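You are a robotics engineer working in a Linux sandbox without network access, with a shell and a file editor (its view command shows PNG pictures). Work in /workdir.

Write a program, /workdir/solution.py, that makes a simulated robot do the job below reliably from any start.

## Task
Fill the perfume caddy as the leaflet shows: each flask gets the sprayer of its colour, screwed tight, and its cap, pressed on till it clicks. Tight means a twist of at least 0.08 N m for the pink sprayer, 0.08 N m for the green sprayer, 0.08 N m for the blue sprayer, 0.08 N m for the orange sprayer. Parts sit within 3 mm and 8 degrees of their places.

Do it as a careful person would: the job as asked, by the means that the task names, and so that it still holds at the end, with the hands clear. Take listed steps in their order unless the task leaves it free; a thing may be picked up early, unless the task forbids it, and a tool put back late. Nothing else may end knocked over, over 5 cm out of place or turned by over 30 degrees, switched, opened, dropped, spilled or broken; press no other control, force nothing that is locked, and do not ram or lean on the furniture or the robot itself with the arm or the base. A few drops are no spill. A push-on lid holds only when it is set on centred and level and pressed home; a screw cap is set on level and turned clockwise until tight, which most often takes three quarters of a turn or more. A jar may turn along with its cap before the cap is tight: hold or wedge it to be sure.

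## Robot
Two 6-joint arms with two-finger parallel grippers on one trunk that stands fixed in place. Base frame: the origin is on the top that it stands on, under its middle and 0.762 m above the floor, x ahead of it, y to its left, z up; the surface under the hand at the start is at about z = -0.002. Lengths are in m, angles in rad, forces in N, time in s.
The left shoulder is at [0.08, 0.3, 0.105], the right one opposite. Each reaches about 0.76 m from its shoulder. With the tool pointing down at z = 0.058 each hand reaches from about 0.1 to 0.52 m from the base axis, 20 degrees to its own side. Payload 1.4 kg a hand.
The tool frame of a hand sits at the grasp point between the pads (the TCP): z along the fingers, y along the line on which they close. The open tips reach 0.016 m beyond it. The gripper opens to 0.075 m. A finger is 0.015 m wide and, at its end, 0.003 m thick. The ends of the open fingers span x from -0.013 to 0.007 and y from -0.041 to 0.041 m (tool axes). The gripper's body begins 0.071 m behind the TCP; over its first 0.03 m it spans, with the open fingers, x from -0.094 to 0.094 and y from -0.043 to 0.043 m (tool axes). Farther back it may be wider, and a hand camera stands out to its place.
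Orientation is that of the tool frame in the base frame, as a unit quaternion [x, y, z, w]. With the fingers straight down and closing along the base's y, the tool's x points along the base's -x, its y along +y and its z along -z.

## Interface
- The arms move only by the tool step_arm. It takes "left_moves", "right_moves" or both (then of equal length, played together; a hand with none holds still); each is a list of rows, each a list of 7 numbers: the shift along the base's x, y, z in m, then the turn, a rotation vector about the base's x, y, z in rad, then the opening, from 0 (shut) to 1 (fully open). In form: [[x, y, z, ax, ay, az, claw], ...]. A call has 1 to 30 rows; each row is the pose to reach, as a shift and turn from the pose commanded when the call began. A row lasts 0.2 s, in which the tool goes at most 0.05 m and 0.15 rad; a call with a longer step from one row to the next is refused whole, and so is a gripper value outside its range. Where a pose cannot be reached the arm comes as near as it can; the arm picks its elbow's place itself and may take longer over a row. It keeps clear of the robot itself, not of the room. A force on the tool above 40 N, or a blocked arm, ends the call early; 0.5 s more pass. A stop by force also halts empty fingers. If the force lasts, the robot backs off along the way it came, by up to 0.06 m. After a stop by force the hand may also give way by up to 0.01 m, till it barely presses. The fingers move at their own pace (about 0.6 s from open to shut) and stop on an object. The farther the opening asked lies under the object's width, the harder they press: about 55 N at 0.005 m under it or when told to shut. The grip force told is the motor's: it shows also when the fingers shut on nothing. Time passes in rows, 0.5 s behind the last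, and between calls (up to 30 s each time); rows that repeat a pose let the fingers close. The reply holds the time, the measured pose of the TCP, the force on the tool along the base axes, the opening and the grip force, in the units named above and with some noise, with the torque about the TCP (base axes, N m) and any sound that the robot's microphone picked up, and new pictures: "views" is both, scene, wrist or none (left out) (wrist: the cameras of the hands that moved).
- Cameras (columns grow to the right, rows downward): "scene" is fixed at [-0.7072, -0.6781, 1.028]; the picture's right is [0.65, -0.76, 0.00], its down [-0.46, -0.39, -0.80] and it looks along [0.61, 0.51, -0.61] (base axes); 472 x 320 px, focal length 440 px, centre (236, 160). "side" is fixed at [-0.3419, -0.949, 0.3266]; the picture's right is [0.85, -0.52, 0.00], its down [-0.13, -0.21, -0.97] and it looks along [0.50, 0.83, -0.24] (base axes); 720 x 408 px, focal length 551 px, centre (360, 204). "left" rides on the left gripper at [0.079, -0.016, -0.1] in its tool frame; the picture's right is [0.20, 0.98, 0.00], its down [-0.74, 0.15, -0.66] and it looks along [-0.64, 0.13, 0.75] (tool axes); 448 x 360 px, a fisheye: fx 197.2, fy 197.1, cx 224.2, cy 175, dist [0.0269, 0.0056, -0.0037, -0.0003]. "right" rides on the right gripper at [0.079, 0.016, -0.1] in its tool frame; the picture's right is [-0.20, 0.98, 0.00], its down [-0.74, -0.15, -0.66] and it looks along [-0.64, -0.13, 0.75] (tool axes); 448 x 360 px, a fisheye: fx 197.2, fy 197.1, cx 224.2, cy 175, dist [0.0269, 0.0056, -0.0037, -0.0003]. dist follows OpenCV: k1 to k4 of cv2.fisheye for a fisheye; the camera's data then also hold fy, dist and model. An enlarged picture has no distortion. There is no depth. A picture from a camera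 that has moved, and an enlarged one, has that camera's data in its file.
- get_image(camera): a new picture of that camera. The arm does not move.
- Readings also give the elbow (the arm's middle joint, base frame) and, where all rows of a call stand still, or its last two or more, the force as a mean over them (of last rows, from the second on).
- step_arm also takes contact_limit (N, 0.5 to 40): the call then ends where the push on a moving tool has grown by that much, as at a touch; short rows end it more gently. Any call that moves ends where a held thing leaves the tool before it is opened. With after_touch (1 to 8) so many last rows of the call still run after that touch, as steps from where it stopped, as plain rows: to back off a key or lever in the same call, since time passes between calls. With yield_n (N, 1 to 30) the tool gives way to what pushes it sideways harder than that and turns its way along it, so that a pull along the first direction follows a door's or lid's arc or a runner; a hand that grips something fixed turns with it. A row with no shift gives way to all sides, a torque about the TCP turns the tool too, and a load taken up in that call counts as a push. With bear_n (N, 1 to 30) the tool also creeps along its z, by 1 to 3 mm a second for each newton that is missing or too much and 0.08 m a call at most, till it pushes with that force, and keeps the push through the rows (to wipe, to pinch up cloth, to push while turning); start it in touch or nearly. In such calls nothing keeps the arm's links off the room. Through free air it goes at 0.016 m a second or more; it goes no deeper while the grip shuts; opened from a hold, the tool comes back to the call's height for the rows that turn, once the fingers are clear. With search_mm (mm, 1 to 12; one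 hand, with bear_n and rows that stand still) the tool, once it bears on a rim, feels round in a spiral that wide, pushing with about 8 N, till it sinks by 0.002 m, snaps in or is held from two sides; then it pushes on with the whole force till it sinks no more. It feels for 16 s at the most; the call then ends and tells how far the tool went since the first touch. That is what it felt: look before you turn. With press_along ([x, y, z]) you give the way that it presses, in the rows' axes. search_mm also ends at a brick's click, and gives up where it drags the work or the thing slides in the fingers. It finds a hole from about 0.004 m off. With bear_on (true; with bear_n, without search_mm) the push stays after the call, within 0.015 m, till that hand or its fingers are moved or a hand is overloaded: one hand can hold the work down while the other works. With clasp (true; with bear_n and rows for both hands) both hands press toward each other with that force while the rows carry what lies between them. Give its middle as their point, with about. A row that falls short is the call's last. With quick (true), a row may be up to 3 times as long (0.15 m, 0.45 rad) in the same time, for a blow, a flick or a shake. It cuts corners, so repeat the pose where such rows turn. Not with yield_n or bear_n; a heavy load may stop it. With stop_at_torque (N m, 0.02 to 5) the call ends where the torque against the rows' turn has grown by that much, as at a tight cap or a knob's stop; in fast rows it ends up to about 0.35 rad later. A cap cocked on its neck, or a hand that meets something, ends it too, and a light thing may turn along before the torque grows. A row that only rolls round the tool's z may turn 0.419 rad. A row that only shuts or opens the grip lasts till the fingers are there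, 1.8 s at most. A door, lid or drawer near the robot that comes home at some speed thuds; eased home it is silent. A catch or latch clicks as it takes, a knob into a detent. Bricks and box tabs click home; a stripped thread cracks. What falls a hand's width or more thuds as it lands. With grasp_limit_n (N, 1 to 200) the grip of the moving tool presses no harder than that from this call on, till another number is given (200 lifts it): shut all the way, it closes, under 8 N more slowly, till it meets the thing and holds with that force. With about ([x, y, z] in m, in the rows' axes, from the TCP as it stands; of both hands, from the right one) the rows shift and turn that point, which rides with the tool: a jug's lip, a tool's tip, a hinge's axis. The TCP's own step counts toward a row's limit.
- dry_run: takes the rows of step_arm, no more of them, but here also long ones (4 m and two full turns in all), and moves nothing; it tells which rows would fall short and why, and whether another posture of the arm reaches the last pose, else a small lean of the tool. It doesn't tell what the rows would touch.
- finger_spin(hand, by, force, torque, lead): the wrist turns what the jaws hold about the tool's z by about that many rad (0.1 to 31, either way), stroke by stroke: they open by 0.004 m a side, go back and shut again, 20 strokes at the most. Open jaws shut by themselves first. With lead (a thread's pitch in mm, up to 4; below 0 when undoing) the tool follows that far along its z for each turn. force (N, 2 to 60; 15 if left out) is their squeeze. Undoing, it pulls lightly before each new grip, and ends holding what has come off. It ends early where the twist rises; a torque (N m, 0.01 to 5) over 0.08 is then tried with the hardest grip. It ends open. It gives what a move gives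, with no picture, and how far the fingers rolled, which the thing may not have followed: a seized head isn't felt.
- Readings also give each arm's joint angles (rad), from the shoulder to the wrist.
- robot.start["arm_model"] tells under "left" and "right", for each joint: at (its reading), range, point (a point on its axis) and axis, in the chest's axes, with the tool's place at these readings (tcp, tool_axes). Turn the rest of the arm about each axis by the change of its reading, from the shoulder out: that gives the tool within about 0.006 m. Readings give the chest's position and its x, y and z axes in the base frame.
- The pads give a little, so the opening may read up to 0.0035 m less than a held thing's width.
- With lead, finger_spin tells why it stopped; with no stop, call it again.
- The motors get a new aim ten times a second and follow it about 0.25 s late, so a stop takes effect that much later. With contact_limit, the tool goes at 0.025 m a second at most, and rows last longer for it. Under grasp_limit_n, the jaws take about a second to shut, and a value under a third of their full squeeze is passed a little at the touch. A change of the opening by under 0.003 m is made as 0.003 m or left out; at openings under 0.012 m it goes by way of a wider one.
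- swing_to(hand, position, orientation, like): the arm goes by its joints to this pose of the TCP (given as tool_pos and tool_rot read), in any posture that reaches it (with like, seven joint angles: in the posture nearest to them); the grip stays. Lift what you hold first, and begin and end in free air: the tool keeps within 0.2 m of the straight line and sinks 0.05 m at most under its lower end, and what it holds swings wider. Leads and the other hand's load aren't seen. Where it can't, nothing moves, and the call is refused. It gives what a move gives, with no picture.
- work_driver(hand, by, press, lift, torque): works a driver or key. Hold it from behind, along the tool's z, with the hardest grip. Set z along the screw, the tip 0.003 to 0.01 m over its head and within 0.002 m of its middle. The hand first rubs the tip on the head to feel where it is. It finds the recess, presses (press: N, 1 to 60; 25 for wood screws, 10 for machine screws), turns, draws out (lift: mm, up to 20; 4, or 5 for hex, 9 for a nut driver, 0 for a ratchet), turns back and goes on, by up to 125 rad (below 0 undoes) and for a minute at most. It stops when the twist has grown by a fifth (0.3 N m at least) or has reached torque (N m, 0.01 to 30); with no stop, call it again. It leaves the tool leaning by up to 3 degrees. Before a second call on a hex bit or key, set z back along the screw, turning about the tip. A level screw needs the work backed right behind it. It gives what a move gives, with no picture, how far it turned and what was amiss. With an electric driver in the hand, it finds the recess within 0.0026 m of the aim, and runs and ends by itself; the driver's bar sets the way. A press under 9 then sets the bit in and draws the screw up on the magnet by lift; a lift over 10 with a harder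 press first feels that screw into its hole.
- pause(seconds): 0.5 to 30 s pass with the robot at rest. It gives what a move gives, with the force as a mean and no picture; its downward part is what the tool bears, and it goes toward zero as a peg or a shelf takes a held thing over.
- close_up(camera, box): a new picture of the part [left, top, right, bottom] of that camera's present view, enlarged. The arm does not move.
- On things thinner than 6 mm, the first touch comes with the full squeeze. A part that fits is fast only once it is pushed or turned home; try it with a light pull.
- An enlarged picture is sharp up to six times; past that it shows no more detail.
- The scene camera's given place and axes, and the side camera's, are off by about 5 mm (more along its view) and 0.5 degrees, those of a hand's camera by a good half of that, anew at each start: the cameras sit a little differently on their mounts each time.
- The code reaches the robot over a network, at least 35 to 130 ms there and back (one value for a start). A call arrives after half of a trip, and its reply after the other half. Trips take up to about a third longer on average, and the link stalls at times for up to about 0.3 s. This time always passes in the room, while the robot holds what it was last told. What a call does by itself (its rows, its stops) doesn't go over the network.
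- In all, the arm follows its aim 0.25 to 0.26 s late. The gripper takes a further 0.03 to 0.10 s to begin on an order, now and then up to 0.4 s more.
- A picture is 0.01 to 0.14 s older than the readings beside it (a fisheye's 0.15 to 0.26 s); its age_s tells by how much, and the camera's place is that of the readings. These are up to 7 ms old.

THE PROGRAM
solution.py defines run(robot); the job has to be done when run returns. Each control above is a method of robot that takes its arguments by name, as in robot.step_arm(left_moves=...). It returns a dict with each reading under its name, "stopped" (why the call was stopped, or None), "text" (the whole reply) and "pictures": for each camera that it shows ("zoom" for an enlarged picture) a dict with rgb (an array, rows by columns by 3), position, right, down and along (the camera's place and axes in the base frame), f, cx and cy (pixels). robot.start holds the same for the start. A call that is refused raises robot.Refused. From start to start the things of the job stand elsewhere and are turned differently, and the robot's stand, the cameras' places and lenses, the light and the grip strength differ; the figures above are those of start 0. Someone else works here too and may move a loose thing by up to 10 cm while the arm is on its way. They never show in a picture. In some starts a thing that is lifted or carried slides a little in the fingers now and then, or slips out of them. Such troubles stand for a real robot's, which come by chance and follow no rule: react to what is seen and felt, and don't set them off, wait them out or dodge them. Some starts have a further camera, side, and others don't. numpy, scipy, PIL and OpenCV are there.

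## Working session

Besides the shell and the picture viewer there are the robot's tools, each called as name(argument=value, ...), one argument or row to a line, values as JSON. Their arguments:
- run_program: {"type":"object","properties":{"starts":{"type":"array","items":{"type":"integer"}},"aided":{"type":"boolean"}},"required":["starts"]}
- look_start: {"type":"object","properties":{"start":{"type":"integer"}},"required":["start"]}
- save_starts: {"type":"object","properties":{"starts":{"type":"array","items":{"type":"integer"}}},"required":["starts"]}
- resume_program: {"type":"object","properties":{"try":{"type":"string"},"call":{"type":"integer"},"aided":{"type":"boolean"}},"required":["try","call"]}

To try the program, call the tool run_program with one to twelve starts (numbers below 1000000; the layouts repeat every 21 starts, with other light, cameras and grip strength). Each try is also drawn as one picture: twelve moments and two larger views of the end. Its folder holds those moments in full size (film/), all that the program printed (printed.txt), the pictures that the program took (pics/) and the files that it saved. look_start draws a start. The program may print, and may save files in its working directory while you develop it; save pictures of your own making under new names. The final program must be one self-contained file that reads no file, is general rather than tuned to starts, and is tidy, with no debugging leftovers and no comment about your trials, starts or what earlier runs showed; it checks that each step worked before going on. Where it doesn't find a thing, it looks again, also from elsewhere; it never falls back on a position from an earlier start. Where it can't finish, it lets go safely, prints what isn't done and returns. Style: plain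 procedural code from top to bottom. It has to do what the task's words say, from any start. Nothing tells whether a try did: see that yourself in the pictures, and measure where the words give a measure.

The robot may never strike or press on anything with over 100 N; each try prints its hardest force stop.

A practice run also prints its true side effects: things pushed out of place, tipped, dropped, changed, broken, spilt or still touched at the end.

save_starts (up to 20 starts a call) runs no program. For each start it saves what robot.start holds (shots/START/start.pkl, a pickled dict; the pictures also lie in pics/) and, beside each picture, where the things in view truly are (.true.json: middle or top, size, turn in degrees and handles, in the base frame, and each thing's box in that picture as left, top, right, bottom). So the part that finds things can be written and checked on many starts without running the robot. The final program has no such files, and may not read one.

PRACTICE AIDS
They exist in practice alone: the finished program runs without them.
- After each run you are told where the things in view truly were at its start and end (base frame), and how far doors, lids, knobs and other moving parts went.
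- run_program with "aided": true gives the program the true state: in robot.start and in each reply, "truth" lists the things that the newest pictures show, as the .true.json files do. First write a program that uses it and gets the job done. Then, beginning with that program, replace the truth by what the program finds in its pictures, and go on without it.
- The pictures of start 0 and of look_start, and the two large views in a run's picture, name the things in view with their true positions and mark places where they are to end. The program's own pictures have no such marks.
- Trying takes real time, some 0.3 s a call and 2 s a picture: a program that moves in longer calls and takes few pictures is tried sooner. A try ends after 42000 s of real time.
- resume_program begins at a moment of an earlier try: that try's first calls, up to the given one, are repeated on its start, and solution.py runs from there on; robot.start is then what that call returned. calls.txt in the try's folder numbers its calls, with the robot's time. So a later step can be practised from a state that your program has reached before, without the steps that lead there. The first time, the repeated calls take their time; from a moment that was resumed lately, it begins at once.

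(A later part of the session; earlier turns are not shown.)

```bash
cd /workdir && ls -la . src dev tools runs && wc -l src/* dev/*
```

```text
.:
total 56
drwxr-xr-x  9 agent agent  4096 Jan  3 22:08 .
drwxr-xr-x 22 root  root   4096 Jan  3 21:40 ..
drwxr-xr-x  2 agent agent  4096 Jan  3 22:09 dev
drwxr-xr-x  2 agent agent  4096 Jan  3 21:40 pics
drwxr-xr-x 21 agent agent  4096 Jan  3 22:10 runs
drwxr-xr-x 21 agent agent  4096 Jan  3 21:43 shots
-rw-r--r--  1 agent agent 15169 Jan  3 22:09 solution.py
drwxr-xr-x  2 agent agent  4096 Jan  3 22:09 src
drwxr-xr-x  3 agent agent  4096 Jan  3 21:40 start0
drwxr-xr-x  2 agent agent  4096 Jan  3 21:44 tools

dev:
total 48
drwxr-xr-x 2 agent agent 4096 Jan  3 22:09 .
drwxr-xr-x 9 agent agent 4096 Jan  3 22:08 ..
-rw-r--r-- 1 agent agent 3009 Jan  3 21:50 ba_off.py
-rw-r--r-- 1 agent agent 3454 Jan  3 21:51 ba_off2.py
-rw-r--r-- 1 agent agent  967 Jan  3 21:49 cam.py
-rw-r--r-- 1 agent agent 1393 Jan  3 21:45 exp1.py
-rw-r--r-- 1 agent agent 1401 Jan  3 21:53 exp2.py
-rw-r--r-- 1 agent agent 1023 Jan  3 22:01 exp3.py
-rw-r--r-- 1 agent agent 2581 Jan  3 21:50 fit_off.py
-rw-r--r-- 1 agent agent 2546 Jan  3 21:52 fit_off2.py
-rw-r--r-- 1 agent agent 1830 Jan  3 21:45 kin.py
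-rw-r--r-- 1 agent agent 2515 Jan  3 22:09 survey_collect.py

runs:
total 84
drwxr-xr-x 21 agent agent 4096 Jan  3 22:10 .
drwxr-xr-x  9 agent agent 4096 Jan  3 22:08 ..
drwxr-xr-x  4 agent agent 4096 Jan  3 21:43 002_start0
drwxr-xr-x  4 agent agent 4096 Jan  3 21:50 003_start0
drwxr-xr-x  4 agent agent 4096 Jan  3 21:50 003_start1
drwxr-xr-x  4 agent agent 4096 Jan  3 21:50 003_start2
drwxr-xr-x  4 agent agent 4096 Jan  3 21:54 004_start0
drwxr-xr-x  4 agent agent 4096 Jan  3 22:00 005_start0
drwxr-xr-x  4 agent agent 4096 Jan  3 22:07 006_start0
drwxr-xr-x  4 agent agent 4096 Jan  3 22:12 007_start0
drwxr-xr-x  4 agent agent 4096 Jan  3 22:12 007_start1
drwxr-xr-x  4 agent agent 4096 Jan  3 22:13 007_start10
drwxr-xr-x  4 agent agent 4096 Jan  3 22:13 007_start11
drwxr-xr-x  4 agent agent 4096 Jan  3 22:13 007_start2
drwxr-xr-x  4 agent agent 4096 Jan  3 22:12 007_start3
drwxr-xr-x  4 agent agent 4096 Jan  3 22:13 007_start4
drwxr-xr-x  4 agent agent 4096 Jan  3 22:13 007_start5
drwxr-xr-x  4 agent agent 4096 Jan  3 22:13 007_start6
drwxr-xr-x  4 agent agent 4096 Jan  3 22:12 007_start7
drwxr-xr-x  4 agent agent 4096 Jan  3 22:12 007_start8
drwxr-xr-x  4 agent agent 4096 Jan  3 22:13 007_start9

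src:
total 24
drwxr-xr-x 2 agent agent 4096 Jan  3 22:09 .
drwxr-xr-x 9 agent agent 4096 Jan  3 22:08 ..
-rw-r--r-- 1 agent agent 2676 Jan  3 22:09 01_base.py
-rw-r--r-- 1 agent agent 7284 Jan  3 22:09 02_arm.py
-rw-r--r-- 1 agent agent 2694 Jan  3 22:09 03_camera.py

tools:
total 12
drwxr-xr-x 2 agent agent 4096 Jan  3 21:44 .
drwxr-xr-x 9 agent agent 4096 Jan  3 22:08 ..
-rw-r--r-- 1 agent agent  846 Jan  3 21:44 mont.py
   97 src/01_base.py
  158 src/02_arm.py
   69 src/03_camera.py
   53 dev/ba_off.py
   52 dev/ba_off2.py
   17 dev/cam.py
   31 dev/exp1.py
   28 dev/exp2.py
   23 dev/exp3.py
   40 dev/fit_off.py
   37 dev/fit_off2.py
   37 dev/kin.py
   41 dev/survey_collect.py
  683 total
```

```bash
cd /workdir && cat src/01_base.py src/02_arm.py src/03_camera.py dev/survey_collect.py
```

```text
"""Fills the perfume caddy as its leaflet shows.

The arms first survey the table and calibrate themselves on their own pictures. Then the
flasks, the sprayers, the caps, the funnel and the dropper are set in, in the leaflet's
order. Poses are 4x4 matrices in the base frame; lengths are in m and angles in rad.
"""
from types import SimpleNamespace as Record

import cv2
import numpy as np
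from scipy import ndimage, sparse
from scipy.sparse.csgraph import connected_components
from scipy.spatial.transform import Rotation

MM = 0.001
DEG = np.pi / 180
X, Y, Z = np.eye(3)


# ---------------------------------------------------------------- geometry

def rot(vector):
    """Rotation matrices of rotation vectors."""
    vector = np.asarray(vector, float)
    return Rotation.from_rotvec(vector.reshape(-1, 3)).as_matrix().reshape(vector.shape + (3,))


def turn(axis, angle):
    return rot(np.multiply.outer(angle, axis))


def rotvec(matrix):
    return Rotation.from_matrix(matrix).as_rotvec()


def frame(position=(0, 0, 0), rotation=np.eye(3)):
    position = np.asarray(position, float)
    pose = np.zeros(np.broadcast_shapes(position.shape[:-1], rotation.shape[:-2]) + (4, 4))
    pose[..., :3, :3], pose[..., :3, 3], pose[..., 3, 3] = rotation, position, 1
    return pose


def invert(pose):
    back = np.swapaxes(pose[..., :3, :3], -1, -2)
    return frame(-(back @ pose[..., :3, 3:])[..., 0], back)


def to_world(pose, points):
    return np.asarray(points, float) @ pose[:3, :3].T + pose[:3, 3]


def to_local(pose, points):
    return (np.asarray(points, float) - pose[:3, 3]) @ pose[:3, :3]


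def shifted(pose, shift):
    return frame(pose[..., :3, 3] + shift, pose[..., :3, :3])


def nudged(pose, step):
    """The pose shifted by step[:3] and turned about its own origin by step[3:]."""
    return frame(pose[..., :3, 3] + step[..., :3], rot(step[..., 3:]) @ pose[..., :3, :3])


def difference(pose, reference):
    """The step that nudges the reference to the pose."""
    spin = rotvec(pose[..., :3, :3] @ np.swapaxes(reference[..., :3, :3], -1, -2))
    return np.concatenate([pose[..., :3, 3] - reference[..., :3, 3], spin], -1)


def norm(vectors):
    return np.linalg.norm(vectors, axis=-1)


def unit(vectors):
    return vectors / (norm(vectors)[..., None] + 1e-12)


def dot(a, b):
    return (a * b).sum(-1)


def heading(vector):
    return np.arctan2(vector[..., 1], vector[..., 0])


def wrap(angle, period=2 * np.pi):
    return (angle + period / 2) % period - period / 2


def ramp(value, low, high):
    return np.clip((value - low) / (high - low), 0, 1)


def grid(*axes):
    return np.stack(np.meshgrid(*axes, indexing="ij"), -1)


# ---------------------------------------------------------------- arms

DOWN = np.diag([-1.0, 1.0, -1.0])
SHOULDER_OUT, UPPER_ARM, FOREARM, FOREARM_RISE, WRIST_LINK = 0.02, 0.264, 0.245, 0.06, 0.074
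WRIST_TO_TCP = np.array([0.044, 0.0, 0.1663])
JOINT_LOW = np.array([-2.5, -1.536, 0.035, -1.536, -1.536, -2.059])
JOINT_HIGH = np.array([2.5, 2.059, 3.054, 1.536, 1.536, 2.059])
JOINT_LAG = np.array([0.22, 0.5, 0.3, 0.22, 0.2, 0.25]) * DEG
JOINT_PLAY = np.array([0.15, 0.03, 0.02, 0.04, 0.06, 0.06]) * DEG
# A calibration holds six joint offsets, the camera's shift and turn, and two wrist flexes.
CALIBRATION_MEAN = np.r_[np.zeros(12), 0.06, 0.07]
CALIBRATION_SPREAD = np.r_[np.array([0.8, 1, 1, 3, 2, 4]) * DEG, [2.5 * MM] * 3,
                           [0.25 * DEG] * 3, 0.03, 0.03]


def tool_pose(position, look=0.0, lean=0.0):
    """Fingers down and the camera facing the heading `look`; a positive lean raises it."""
    return frame(position, turn(Z, look) @ turn(Y, lean) @ DOWN)


def arm_points(arm, q):
    """Shoulder, elbow, forearm end, wrist centre, and the axes of the wrist link."""
    plane = turn(Z, q[..., 0])
    shoulder = arm.base + plane @ (SHOULDER_OUT * X)
    elbow = shoulder + plane @ turn(Y, q[..., 1]) @ (UPPER_ARM * Z)
    end = elbow + plane @ turn(Y, q[..., 1] + q[..., 2]) @ np.array([-FOREARM_RISE, 0, FOREARM])
    link = plane @ turn(Y, q[..., 1:4].sum(-1) - np.pi)
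    return shoulder, elbow, end, end - link @ (WRIST_LINK * Z), link


def forward(arm, q):
    *_, wrist, link = arm_points(arm, q)
    rotation = link @ turn(X, -q[..., 4]) @ turn(Z, -q[..., 5]) @ DOWN
    return frame(wrist + rotation @ WRIST_TO_TCP, rotation)


def inverse(arm, pose):
    """Joint angles for tool poses; a pose out of reach gives an elbow beyond its range."""
    wrist = pose[..., :3, 3] - pose[..., :3, :3] @ WRIST_TO_TCP - arm.base
    yaw = heading(wrist)
    m = turn(Z, -yaw) @ pose[..., :3, :3] @ DOWN
    pitch = np.arctan2(m[..., 0, 2], m[..., 2, 2])
    swing = np.arcsin(np.clip(m[..., 1, 2], -1, 1))
    roll = -np.arctan2(m[..., 1, 0], m[..., 1, 1])
    out = norm(wrist[..., :2]) - SHOULDER_OUT + WRIST_LINK * np.sin(pitch)
    up = wrist[..., 2] + WRIST_LINK * np.cos(pitch)
    length = np.hypot(FOREARM, FOREARM_RISE)
    cosine = (out ** 2 + up ** 2 - UPPER_ARM ** 2 - length ** 2) / (2 * UPPER_ARM * length)
    bend = np.arccos(np.clip(cosine, -1, 1))
    lift = np.arctan2(out, up) - np.arctan2(length * np.sin(bend), UPPER_ARM + length * cosine)
    elbow = np.where(cosine > 0.995, -1.0, bend + np.arctan2(FOREARM_RISE, FOREARM))
    return np.stack([yaw, lift, elbow, pitch + np.pi - lift - elbow, swing, roll], -1)


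def joint_error(arm, q, calibration):
    """True minus read joint angles: fixed offsets, and the wrist's flex under the hand."""
    _, _, end, wrist, link = arm_points(arm, q)
    tool = forward(arm, q)
    mass = tool[..., :3, 3] + tool[..., :3, :3] @ np.array([-0.03, 0, -0.09])
    error = np.zeros(q.shape) + calibration[:6]
    for joint, axis, pivot in ((3, link[..., 1], end), (4, -link[..., 0], wrist)):
        lever = dot(axis, np.cross(Z, mass - pivot))
        error[..., joint] += calibration[9 + joint] * lever + 0.06 * DEG * np.tanh(lever / 0.005)
    return error


def as_read(arm, q):
    return q - joint_error(arm, q - arm.calibration[:6], arm.calibration)


def joint_room(arm, q):
    """How far true joint angles are from the nearest end of their ranges."""
    q = q - arm.calibration[:6]
    return np.minimum(q - JOINT_LOW, JOINT_HIGH - q).min(-1)


def true_joints(arm):
    return arm.driven + joint_error(arm, arm.driven, arm.calibration)


def tool(arm):
    return forward(arm, true_joints(arm))


def make_arm(robot, name):
    start = robot.start
    model = start["arm_model"][name]
    base = np.array(start["chest position"]) + [*model["point"][0][:2], model["point"][1][2]]
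    pose = frame(start[name + "_tool_pos"], Rotation.from_quat(start[name + "_tool_rot"]).as_matrix())
    arm = Record(robot=robot, name=name, side=np.sign(base[1]), base=np.round(base, 3), command=pose,
                 calibration=CALIBRATION_MEAN.copy(), opening=1.0, lag=np.zeros(6), held=None,
                 mount=invert(pose) @ picture_pose(start["pictures"][name]),
                 lens=start["pictures"][name])
    arm.driven = inverse(arm, pose)
    take_readings(arm, start)
    return arm


def take_readings(arm, reply):
    name = arm.name
    arm.reading = frame(reply[name + "_tool_pos"], Rotation.from_quat(reply[name + "_tool_rot"]).as_matrix())
    arm.q = inverse(arm, arm.reading)
    arm.driven = np.clip(arm.driven, arm.q - JOINT_PLAY, arm.q + JOINT_PLAY)
    arm.width = reply[name + "_width"]
    arm.force = np.array(reply[name + "_force"])
    arm.torque = np.array(reply[name + "_wrist_torque"])
    arm.text = reply["text"]


def send(arm, poses, openings=None, **options):
    """Commands poses (as the arm reads them), one a row. Returns why it stopped, or None."""
    openings = np.broadcast_to(arm.opening if openings is None else openings, len(poses))
    heard = ""
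    for first in range(0, len(poses), 20):
        batch = np.array(poses[first:first + 20])
        rows = np.c_[difference(batch, arm.command), openings[first:first + 20]]
        reply = arm.robot.step_arm(**{arm.name + "_moves": rows.tolist()}, **options)
        arm.opening = float(rows[-1, 6])
        if not reply["stopped"]:
            slack = JOINT_PLAY + 2 * JOINT_LAG
            for q in inverse(arm, batch):
                arm.driven = np.clip(arm.driven, q - slack, q + slack)
        take_readings(arm, reply)
        heard = arm.text = heard + arm.text
        stopped = reply["stopped"] or ("out of reach" if "out of reach" in heard else None)
        arm.command = arm.reading if stopped else batch[-1]
        if stopped:
            arm.lag = np.zeros(6)
            return stopped
    return None


def follow(arm, path, pace=1.0, **options):
    """Moves through true joint angles, leading each joint by what its friction holds back."""
    knots = np.vstack([inverse(arm, arm.command) - arm.lag, as_read(arm, np.atleast_2d(path))])
    fine = np.vstack([np.linspace(a, b, 12) for a, b in zip(knots, knots[1:])])
    poses = forward(arm, fine)
    steps = difference(poses[1:], poses[:-1])
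    cost = np.max([norm(steps[:, :3]) / 0.036, norm(steps[:, 3:]) / 0.115,
                   np.abs(np.diff(fine, axis=0)).max(1) / 0.16], 0) / pace
    clock = np.r_[0, np.cumsum(cost + 1e-9)]
    ticks = clock[-1] - np.r_[np.arange(0.9, clock[-1], 1.0)[::-1], min(0.3, clock[-1] / 2), 0]
    rows, last = [], knots[0]
    for tick in ticks:
        q = np.array([np.interp(tick, clock, joint) for joint in fine.T])
        arm.lag = np.clip(arm.lag + 1.5 * (q - last), -JOINT_LAG - JOINT_PLAY, JOINT_LAG + JOINT_PLAY)
        rows.append(np.clip(q + arm.lag, JOINT_LOW + 0.004, JOINT_HIGH - 0.004))
        last = q
    return send(arm, forward(arm, np.array(rows)), **options)


def line(start, end, step=0.01):
    """Poses on the straight way from start to end, without the start."""
    change = difference(end, start)
    count = int(max(norm(change[:3]), 0.1 * norm(change[3:])) / step) + 1
    return nudged(start, np.outer(np.arange(1, count + 1) / count, change))


# ---------------------------------------------------------------- pictures

def picture_pose(picture):
    axes = np.array([picture["right"], picture["down"], picture["along"]]).T
    return frame(picture["position"], Rotation.from_matrix(axes).as_matrix())


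def lens_gain(lens, angle):
    return np.polyval([*lens["dist"][::-1], 1], angle ** 2)


def to_pixels(lens, points):
    """Array coordinates (column, row) of points in the camera's axes."""
    if lens.get("model") == "fisheye":
        radius = norm(points[..., :2]) + 1e-12
        angle = np.minimum(np.arctan2(radius, points[..., 2]), 1.5)
        scale = angle * lens_gain(lens, angle) / radius
    else:
        scale = 1 / np.maximum(points[..., 2], 1e-3)
    focal = np.array([lens["f"], lens.get("fy", lens["f"])])
    return points[..., :2] * scale[..., None] * focal + [lens["cx"] - 0.5, lens["cy"] - 0.5]


def to_rays(lens, pixels):
    flat = (pixels - np.array([lens["cx"] - 0.5, lens["cy"] - 0.5])) / [lens["f"], lens.get("fy", lens["f"])]
    if lens.get("model") == "fisheye":
        radius = angle = norm(flat) + 1e-12
        for _ in range(5):
            angle = radius / lens_gain(lens, angle)
        flat = flat * (np.tan(np.minimum(angle, 1.5)) / radius)[..., None]
    return unit(np.concatenate([flat, np.ones_like(flat[..., :1])], -1))


def project(view, points):
    return to_pixels(view.lens, to_local(view.pose, points))


def camera_mount(arm, calibration):
    return nudged(arm.mount, calibration[6:12])


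def camera_pose(arm, q, calibration):
    return forward(arm, q + joint_error(arm, q, calibration)) @ camera_mount(arm, calibration)


def make_view(arm, picture):
    view = Record(arm=arm, lens=picture, rgb=np.ascontiguousarray(picture["rgb"]), q=arm.driven.copy(),
                  width=arm.width, pose=camera_pose(arm, arm.driven, arm.calibration))
    return view


def wide_view(arm):
    return make_view(arm, arm.robot.get_image(camera=arm.name)["pictures"][arm.name])


def zoom_view(arm, box):
    reply = arm.robot.close_up(camera=arm.name, box=[int(edge) for edge in box])
    return make_view(arm, reply["pictures"]["zoom"])


def view_of(arm, points, border=5):
    """An enlarged picture that holds the points, or None if they are out of sight."""
    height, width = arm.lens["rgb"].shape[:2]
    pixels = to_pixels(arm.lens, to_local(camera_pose(arm, arm.driven, arm.calibration), points))
    middle, half = (pixels.max(0) + pixels.min(0)) / 2, np.maximum(np.ptp(pixels, axis=0) / 2 + border, 24)
    low, high = np.maximum(middle - half, 0), np.minimum(middle + half, [width, height])
    return zoom_view(arm, [*low, *high]) if (high - low).min() > 16 else None

import pickle
SURVEY = {
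    "right": [(0.27, -0.30, 0.15, 0, 0), (0.22, -0.41, 0.15, -5, 0), (0.28, -0.46, 0.17, -60, -10),
              (0.36, -0.42, 0.15, -115, 20), (0.39, -0.44, 0.16, -10, -8), (0.37, -0.42, 0.15, 75, 10),
              (0.22, -0.43, 0.15, 65, 20), (0.30, -0.29, 0.15, 95, 25), (0.30, -0.13, 0.14, 135, 5),
              (0.26, -0.03, 0.17, 60, -10), (0.265, -0.04, 0.14, -35, 18), (0.24, -0.16, 0.17, 0, -8),
              (0.29, -0.20, 0.14, -80, -15), (0.28, -0.27, 0.13, 30, 8)],
    "left": [(0.27, 0.30, 0.15, 0, 0), (0.21, 0.28, 0.15, 40, 0), (0.33, 0.28, 0.15, 100, 20),
             (0.34, 0.32, 0.17, -15, -8), (0.32, 0.30, 0.15, -95, 25), (0.22, 0.24, 0.15, -70, 0),
             (0.30, 0.12, 0.14, -135, 5), (0.27, -0.04, 0.16, -90, -15), (0.26, -0.07, 0.17, -45, -22),
             (0.26, 0.04, 0.135, 30, 18), (0.28, 0.14, 0.14, 65, -15), (0.24, 0.16, 0.15, -5, 0)],
}
def run(robot):
    arms={n:make_arm(robot,n) for n in('left','right')}
    out=[]; truth={}
    def note(T):
        for t in T: truth[t['name']+(str(round(t['centre'][1],2)) if 'polish' in t['name'] else '')]=t
    note(robot.start['truth'])
    parts=[t for t in robot.start['truth'][:14]]
    for a in arms.values():
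        follow(a,inverse(a,line(tool(a),tool_pose([.25,.3*a.side,.15]))))
    for n in('right','left'):
        a=arms[n]
        for k,(x,y,z,look,lean) in enumerate(SURVEY[n]):
            s=follow(a,inverse(a,tool_pose([x,y,z],look*DEG,lean*DEG)))
            e=norm(tool(a)[:3,3]-[x,y,z])
            if s or e>.005: print(n,k,s,e)
            send(a,[a.command])
            r=robot.get_image(camera=n); note(r['truth'])
            vs=[('wide',make_view(a,r['pictures'][n])),('tile',zoom_view(a,[100,8,230,160])),('tile',zoom_view(a,[218,8,348,160]))]
            c=[]
            for t in parts:
                u=project(vs[0][1],t['centre'])
                if 20<u[1]<150 and abs(u[0]-224)<120: c.append((norm(vs[0][1].pose[:3,3]-t['centre']),t['name'],t))
            for d,_,t in sorted(c)[:4]:
                v=view_of(a,np.array(t['centre'])+.035*np.r_[np.eye(3),-np.eye(3)])
                if v: vs.append((t['name'],v))
            o=arms['left' if n=='right' else 'right']
            for tag,v in vs: out.append(dict(tag=tag,arm=n,stop=k,q=v.q,width=v.width,lens=v.lens,reading=a.reading,other=o.driven))
        follow(a,inverse(a,tool_pose([.2,.36*a.side,.15],a.side*.4)))
    pickle.dump(dict(views=out,truth=truth,start=dict(robot.start)),open('survey.pkl','wb'))
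```

run_program(
  starts=[12,13,14,15,16,18,19],
  aided=true,
)

```text
start 12: the program ran to its end; ended at 117 s after 186 calls; force stops 0; side effects: none; picture: runs/008_start12/film.png
truly, at the start (base frame, m): pink scent flask middle [0.253, 0.171, 0.035], turned -95.0 degrees; green scent flask middle [0.348, 0.102, 0.035], turned -68.0 degrees; blue scent flask middle [0.223, -0.375, 0.035], turned 14.0 degrees; orange scent flask middle [0.284, -0.438, 0.035], turned -113.0 degrees; little funnel middle [0.379, -0.241, 0.019], turned 19.0 degrees; dropper middle [0.404, -0.342, 0.027], turned -34.0 degrees; pink sprayer middle [0.433, 0.09, 0.018], turned 92.0 degrees; pink flask cap middle [0.264, 0.319, 0.015], turned -141.0 degrees; green sprayer middle [0.49, 0.326, 0.005], turned -164.0 degrees; green flask cap middle [0.317, 0.269, 0.015], turned -40.0 degrees; blue sprayer middle [0.334, -0.338, 0.011], turned -170.0 degrees; blue flask cap middle [0.423, -0.396, 0.007], turned -89.0 degrees; orange sprayer middle [0.205, -0.112, 0.011], turned 177.0 degrees; orange flask cap middle [0.189, -0.444, 0.015], turned 72.0 degrees; nail polish cap middle [0.533, 0.29, 0.04], turned -89.0 degrees; nail polish cap middle [0.516, 0.211, 0.04], turned -98.0 degrees
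truly, at the end (base frame, m): pink scent flask middle [0.253, 0.171, 0.035], turned -95.0 degrees; green scent flask middle [0.348, 0.102, 0.035], turned -68.0 degrees; blue scent flask middle [0.223, -0.375, 0.035], turned 14.0 degrees; orange scent flask middle [0.284, -0.438, 0.035], turned -113.0 degrees; little funnel middle [0.379, -0.241, 0.019], turned 19.0 degrees; dropper middle [0.404, -0.342, 0.027], turned -34.0 degrees; pink sprayer middle [0.433, 0.09, 0.018], turned 92.0 degrees; pink flask cap middle [0.264, 0.319, 0.015], turned -141.0 degrees; green sprayer middle [0.49, 0.326, 0.005], turned -164.0 degrees; green flask cap middle [0.317, 0.269, 0.015], turned -40.0 degrees; blue sprayer middle [0.334, -0.338, 0.011], turned -170.0 degrees; blue flask cap middle [0.423, -0.396, 0.007], turned -89.0 degrees; orange sprayer middle [0.205, -0.112, 0.011], turned 177.0 degrees; orange flask cap middle [0.189, -0.444, 0.015], turned 72.0 degrees; face wash tube cap middle [0.19, -0.527, 0.027], turned 83.0 degrees; checked cloth middle [0.346, 0.456, -0.002], its own corners [[0.234, 0.353, -0.001], [0.439, 0.337, -0.001], [0.452, 0.551, 0.0], [0.244, 0.564, -0.003]], 98% lying open

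start 13: the program ran to its end; ended at 105 s after 199 calls; force stops 0; side effects: none; picture: runs/008_start13/film.png
truly, at the start (base frame, m): pink scent flask middle [0.221, 0.204, 0.033], turned 23.0 degrees; green scent flask middle [0.287, 0.176, 0.033], turned 67.0 degrees; blue scent flask middle [0.187, -0.387, 0.033], turned -79.0 degrees; orange scent flask middle [0.329, -0.375, 0.033], turned -106.0 degrees; little funnel middle [0.348, -0.234, 0.017], turned -73.0 degrees; dropper middle [0.412, -0.268, 0.02], turned 34.0 degrees; pink sprayer middle [0.361, 0.239, 0.01], turned -78.0 degrees; pink flask cap middle [0.378, 0.322, 0.013], turned 94.0 degrees; green sprayer middle [0.224, 0.152, 0.01], turned -132.0 degrees; green flask cap middle [0.251, 0.287, 0.013], turned -16.0 degrees; blue sprayer middle [0.409, -0.193, 0.01], turned -175.0 degrees; blue flask cap middle [0.385, -0.391, 0.013], turned -35.0 degrees; orange sprayer middle [0.402, -0.059, 0.01], turned -170.0 degrees; orange flask cap middle [0.28, -0.456, 0.013], turned -159.0 degrees; nail polish cap middle [0.492, 0.317, 0.038], turned -85.0 degrees; nail polish cap middle [0.481, 0.237, 0.038], turned -94.0 degrees
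truly, at the end (base frame, m): pink scent flask middle [0.221, 0.204, 0.033], turned 23.0 degrees; green scent flask middle [0.287, 0.176, 0.033], turned 67.0 degrees; blue scent flask middle [0.187, -0.387, 0.033], turned -79.0 degrees; orange scent flask middle [0.329, -0.375, 0.033], turned -106.0 degrees; little funnel middle [0.348, -0.234, 0.017], turned -73.0 degrees; dropper middle [0.412, -0.268, 0.02], turned 34.0 degrees; pink sprayer middle [0.361, 0.239, 0.01], turned -78.0 degrees; pink flask cap middle [0.378, 0.322, 0.013], turned 94.0 degrees; green sprayer middle [0.224, 0.152, 0.01], turned -132.0 degrees; green flask cap middle [0.251, 0.287, 0.013], turned -16.0 degrees; blue sprayer middle [0.409, -0.193, 0.01], turned -175.0 degrees; blue flask cap middle [0.385, -0.391, 0.013], turned -35.0 degrees; orange sprayer middle [0.402, -0.059, 0.01], turned -170.0 degrees; orange flask cap middle [0.28, -0.456, 0.013], turned -159.0 degrees; face wash tube cap middle [0.203, -0.521, 0.025], turned 87.0 degrees; checked cloth middle [0.295, 0.471, -0.003], its own corners [[0.19, 0.361, -0.003], [0.396, 0.358, -0.003], [0.395, 0.572, -0.001], [0.187, 0.571, -0.004]], 98% lying open

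start 14: the program ran to its end; ended at 113 s after 199 calls; force stops 0; side effects: none; picture: runs/008_start14/film.png
truly, at the start (base frame, m): pink scent flask middle [0.27, 0.298, 0.031], turned -119.0 degrees; green scent flask middle [0.283, 0.145, 0.031], turned -80.0 degrees; blue scent flask middle [0.364, -0.417, 0.031], turned -168.0 degrees; orange scent flask middle [0.25, -0.358, 0.031], turned 117.0 degrees; little funnel middle [0.404, -0.175, 0.015], turned 53.0 degrees; dropper middle [0.367, -0.233, 0.023], turned -14.0 degrees; pink sprayer middle [0.217, 0.151, 0.007], turned -10.0 degrees; pink flask cap middle [0.456, 0.26, 0.003], turned 85.0 degrees; green sprayer middle [0.27, 0.253, 0.007], turned 59.0 degrees; green flask cap middle [0.32, 0.325, 0.011], turned -98.0 degrees; blue sprayer middle [0.356, -0.042, 0.007], turned 2.0 degrees; blue flask cap middle [0.455, -0.416, 0.003], turned -99.0 degrees; orange sprayer middle [0.401, -0.079, 0.007], turned 109.0 degrees; orange flask cap middle [0.446, -0.275, 0.008], turned 98.0 degrees; nail polish cap middle [0.497, 0.255, 0.036], turned -93.0 degrees; nail polish cap middle [0.507, 0.335, 0.036], turned -84.0 degrees
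truly, at the end (base frame, m): pink scent flask middle [0.27, 0.298, 0.031], turned -119.0 degrees; green scent flask middle [0.283, 0.145, 0.031], turned -80.0 degrees; blue scent flask middle [0.364, -0.417, 0.031], turned -168.0 degrees; orange scent flask middle [0.25, -0.358, 0.031], turned 117.0 degrees; little funnel middle [0.404, -0.175, 0.015], turned 53.0 degrees; dropper middle [0.367, -0.233, 0.023], turned -14.0 degrees; pink sprayer middle [0.217, 0.151, 0.007], turned -10.0 degrees; pink flask cap middle [0.456, 0.26, 0.003], turned 85.0 degrees; green sprayer middle [0.27, 0.253, 0.007], turned 59.0 degrees; green flask cap middle [0.32, 0.325, 0.011], turned -98.0 degrees; blue sprayer middle [0.356, -0.042, 0.007], turned 2.0 degrees; blue flask cap middle [0.455, -0.416, 0.003], turned -99.0 degrees; orange sprayer middle [0.401, -0.079, 0.007], turned 109.0 degrees; orange flask cap middle [0.446, -0.275, 0.008], turned 98.0 degrees; face wash tube cap middle [0.236, -0.509, 0.023], turned 88.0 degrees; checked cloth middle [0.306, 0.484, -0.006], its own corners [[0.204, 0.372, -0.005], [0.41, 0.374, -0.005], [0.404, 0.588, -0.004], [0.196, 0.582, -0.007]], 98% lying open

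start 15: the program ran to its end; ended at 105 s after 192 calls; force stops 0; side effects: none; picture: runs/008_start15/film.png
truly, at the start (base frame, m): pink scent flask middle [0.227, 0.157, 0.03], turned -34.0 degrees; green scent flask middle [0.295, 0.3, 0.03], turned 153.0 degrees; blue scent flask middle [0.29, -0.371, 0.03], turned -175.0 degrees; orange scent flask middle [0.518, -0.356, 0.004], turned 122.0 degrees; little funnel middle [0.443, -0.208, 0.014], turned -29.0 degrees; dropper middle [0.41, -0.074, 0.023], turned 60.0 degrees; pink sprayer middle [0.354, 0.266, 0.007], turned 8.0 degrees; pink flask cap middle [0.356, 0.314, 0.01], turned 50.0 degrees; green sprayer middle [0.311, 0.152, 0.007], turned -129.0 degrees; green flask cap middle [0.235, 0.292, 0.01], turned -13.0 degrees; blue sprayer middle [0.491, -0.308, 0.001], turned 8.0 degrees; blue flask cap middle [0.403, -0.34, 0.01], turned 1.0 degrees; orange sprayer middle [0.386, -0.12, 0.007], turned -175.0 degrees; orange flask cap middle [0.411, -0.437, 0.01], turned 48.0 degrees; nail polish cap middle [0.494, 0.267, 0.035], turned -90.0 degrees; nail polish cap middle [0.499, 0.348, 0.035], turned -81.0 degrees
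truly, at the end (base frame, m): pink scent flask middle [0.227, 0.157, 0.03], turned -34.0 degrees; green scent flask middle [0.295, 0.3, 0.03], turned 153.0 degrees; blue scent flask middle [0.29, -0.371, 0.03], turned -175.0 degrees; orange scent flask middle [0.518, -0.356, 0.004], turned 122.0 degrees; little funnel middle [0.443, -0.208, 0.014], turned -29.0 degrees; dropper middle [0.41, -0.074, 0.023], turned 60.0 degrees; pink sprayer middle [0.354, 0.266, 0.007], turned 8.0 degrees; pink flask cap middle [0.356, 0.314, 0.01], turned 50.0 degrees; green sprayer middle [0.311, 0.152, 0.007], turned -129.0 degrees; green flask cap middle [0.235, 0.292, 0.01], turned -13.0 degrees; blue sprayer middle [0.491, -0.308, 0.001], turned 8.0 degrees; blue flask cap middle [0.403, -0.34, 0.01], turned 1.0 degrees; orange sprayer middle [0.386, -0.12, 0.007], turned -175.0 degrees; orange flask cap middle [0.411, -0.437, 0.01], turned 48.0 degrees; checked cloth middle [0.29, 0.484, -0.006], its own corners [[0.195, 0.366, -0.006], [0.4, 0.381, -0.006], [0.382, 0.594, -0.004], [0.174, 0.576, -0.007]], 98% lying open; face wash tube cap middle [0.279, -0.511, 0.022], turned 91.0 degrees

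start 16: the program ran to its end; ended at 119 s after 196 calls; force stops 0; side effects: none; picture: runs/008_start16/film.png
truly, at the start (base frame, m): pink scent flask middle [0.291, 0.232, 0.039], turned 75.0 degrees; green scent flask middle [0.228, 0.299, 0.039], turned 30.0 degrees; blue scent flask middle [0.224, -0.426, 0.039], turned -159.0 degrees; orange scent flask middle [0.293, -0.386, 0.039], turned 177.0 degrees; little funnel middle [0.454, -0.237, 0.021], turned -80.0 degrees; dropper middle [0.357, -0.355, 0.031], turned -12.0 degrees; pink sprayer middle [0.233, 0.207, 0.015], turned -130.0 degrees; pink flask cap middle [0.239, 0.164, 0.018], turned -178.0 degrees; green sprayer middle [0.44, 0.305, 0.015], turned -64.0 degrees; green flask cap middle [0.423, 0.175, 0.018], turned -169.0 degrees; blue sprayer middle [0.375, -0.115, 0.015], turned -173.0 degrees; blue flask cap middle [0.412, -0.393, 0.018], turned 62.0 degrees; orange sprayer middle [0.433, -0.128, 0.015], turned -11.0 degrees; orange flask cap middle [0.339, -0.443, 0.018], turned 19.0 degrees; nail polish cap middle [0.506, 0.244, 0.044], turned -93.0 degrees; nail polish cap middle [0.515, 0.324, 0.044], turned -84.0 degrees
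truly, at the end (base frame, m): pink scent flask middle [0.291, 0.232, 0.039], turned 75.0 degrees; green scent flask middle [0.228, 0.299, 0.039], turned 30.0 degrees; blue scent flask middle [0.224, -0.426, 0.039], turned -159.0 degrees; orange scent flask middle [0.293, -0.386, 0.039], turned 177.0 degrees; little funnel middle [0.454, -0.237, 0.021], turned -80.0 degrees; dropper middle [0.357, -0.355, 0.031], turned -12.0 degrees; pink sprayer middle [0.233, 0.207, 0.015], turned -130.0 degrees; pink flask cap middle [0.239, 0.164, 0.018], turned -178.0 degrees; green sprayer middle [0.44, 0.305, 0.015], turned -64.0 degrees; green flask cap middle [0.423, 0.175, 0.018], turned -169.0 degrees; blue sprayer middle [0.375, -0.115, 0.015], turned -173.0 degrees; blue flask cap middle [0.412, -0.393, 0.018], turned 62.0 degrees; orange sprayer middle [0.433, -0.128, 0.015], turned -11.0 degrees; orange flask cap middle [0.339, -0.443, 0.018], turned 19.0 degrees; face wash tube cap middle [0.249, -0.522, 0.031], turned 88.0 degrees; checked cloth middle [0.314, 0.471, 0.002], its own corners [[0.212, 0.358, 0.002], [0.418, 0.362, 0.002], [0.411, 0.576, 0.004], [0.202, 0.569, 0.001]], 98% lying open

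start 18: the program ran to its end; ended at 124 s after 187 calls; force stops 0; side effects: none; picture: runs/008_start18/film.png
truly, at the start (base frame, m): pink scent flask middle [0.238, 0.115, 0.032], turned -102.0 degrees; green scent flask middle [0.322, 0.129, 0.032], turned 2.0 degrees; blue scent flask middle [0.294, -0.47, 0.032], turned -95.0 degrees; orange scent flask middle [0.32, -0.411, 0.032], turned -63.0 degrees; little funnel middle [0.393, -0.232, 0.016], turned -95.0 degrees; dropper middle [0.217, -0.357, 0.024], turned -11.0 degrees; pink sprayer middle [0.515, 0.298, 0.002], turned -165.0 degrees; pink flask cap middle [0.282, 0.268, 0.012], turned 157.0 degrees; green sprayer middle [0.386, 0.298, 0.008], turned 65.0 degrees; green flask cap middle [0.366, 0.238, 0.012], turned -77.0 degrees; blue sprayer middle [0.431, -0.186, 0.002], turned 79.0 degrees; blue flask cap middle [0.241, -0.458, 0.012], turned -44.0 degrees; orange sprayer middle [0.426, -0.284, 0.008], turned -25.0 degrees; orange flask cap middle [0.425, -0.472, 0.009], turned -123.0 degrees; perfume caddy middle [0.291, -0.186, 0.015], turned -95.0 degrees; nail polish cap middle [0.547, 0.278, 0.037], turned -89.0 degrees
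truly, at the end (base frame, m): pink scent flask middle [0.238, 0.115, 0.032], turned -102.0 degrees; green scent flask middle [0.322, 0.129, 0.032], turned 2.0 degrees; blue scent flask middle [0.294, -0.47, 0.032], turned -95.0 degrees; orange scent flask middle [0.32, -0.411, 0.032], turned -63.0 degrees; little funnel middle [0.393, -0.232, 0.016], turned -95.0 degrees; dropper middle [0.217, -0.357, 0.024], turned -11.0 degrees; pink sprayer middle [0.515, 0.298, 0.002], turned -165.0 degrees; pink flask cap middle [0.282, 0.268, 0.012], turned 157.0 degrees; green sprayer middle [0.386, 0.298, 0.008], turned 65.0 degrees; green flask cap middle [0.366, 0.238, 0.012], turned -77.0 degrees; blue sprayer middle [0.431, -0.186, 0.002], turned 79.0 degrees; blue flask cap middle [0.241, -0.458, 0.012], turned -44.0 degrees; orange sprayer middle [0.426, -0.284, 0.008], turned -25.0 degrees; orange flask cap middle [0.425, -0.472, 0.009], turned -123.0 degrees; face wash tube cap middle [0.209, -0.542, 0.024], turned 83.0 degrees; checked cloth middle [0.358, 0.442, -0.005], its own corners [[0.247, 0.339, -0.004], [0.453, 0.324, -0.004], [0.464, 0.538, -0.003], [0.256, 0.549, -0.005]], 98% lying open

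start 19: the program ran to its end; ended at 109 s after 197 calls; force stops 0; side effects: none; picture: runs/008_start19/film.png
truly, at the start (base frame, m): pink scent flask middle [0.224, 0.154, 0.034], turned -117.0 degrees; green scent flask middle [0.28, 0.14, 0.034], turned 132.0 degrees; blue scent flask middle [0.318, -0.44, 0.034], turned -44.0 degrees; orange scent flask middle [0.446, -0.417, 0.008], turned 69.0 degrees; little funnel middle [0.406, -0.185, 0.018], turned 99.0 degrees; dropper middle [0.349, -0.18, 0.026], turned -178.0 degrees; pink sprayer middle [0.456, 0.28, 0.01], turned -28.0 degrees; pink flask cap middle [0.235, 0.298, 0.013], turned -119.0 degrees; green sprayer middle [0.255, 0.221, 0.01], turned 78.0 degrees; green flask cap middle [0.362, 0.3, 0.013], turned 169.0 degrees; blue sprayer middle [0.424, -0.085, 0.01], turned -49.0 degrees; blue flask cap middle [0.393, -0.479, 0.013], turned 46.0 degrees; orange sprayer middle [0.349, -0.118, 0.01], turned -44.0 degrees; orange flask cap middle [0.218, -0.444, 0.013], turned 1.0 degrees; nail polish cap middle [0.526, 0.293, 0.039], turned -88.0 degrees; nail polish cap middle [0.51, 0.214, 0.039], turned -97.0 degrees
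truly, at the end (base frame, m): pink scent flask middle [0.224, 0.154, 0.034], turned -117.0 degrees; green scent flask middle [0.28, 0.14, 0.034], turned 132.0 degrees; blue scent flask middle [0.318, -0.44, 0.034], turned -44.0 degrees; orange scent flask middle [0.446, -0.417, 0.008], turned 69.0 degrees; little funnel middle [0.406, -0.185, 0.018], turned 99.0 degrees; dropper middle [0.349, -0.18, 0.026], turned -178.0 degrees; pink sprayer middle [0.456, 0.28, 0.01], turned -28.0 degrees; pink flask cap middle [0.235, 0.298, 0.013], turned -119.0 degrees; green sprayer middle [0.255, 0.221, 0.01], turned 78.0 degrees; green flask cap middle [0.362, 0.3, 0.013], turned 169.0 degrees; blue sprayer middle [0.424, -0.085, 0.01], turned -49.0 degrees; blue flask cap middle [0.393, -0.479, 0.013], turned 46.0 degrees; orange sprayer middle [0.349, -0.118, 0.01], turned -44.0 degrees; orange flask cap middle [0.218, -0.444, 0.013], turned 1.0 degrees; face wash tube cap middle [0.192, -0.528, 0.025], turned 84.0 degrees; checked cloth middle [0.337, 0.457, -0.003], its own corners [[0.226, 0.353, -0.003], [0.432, 0.34, -0.003], [0.442, 0.553, -0.001], [0.234, 0.564, -0.004]], 98% lying open
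```

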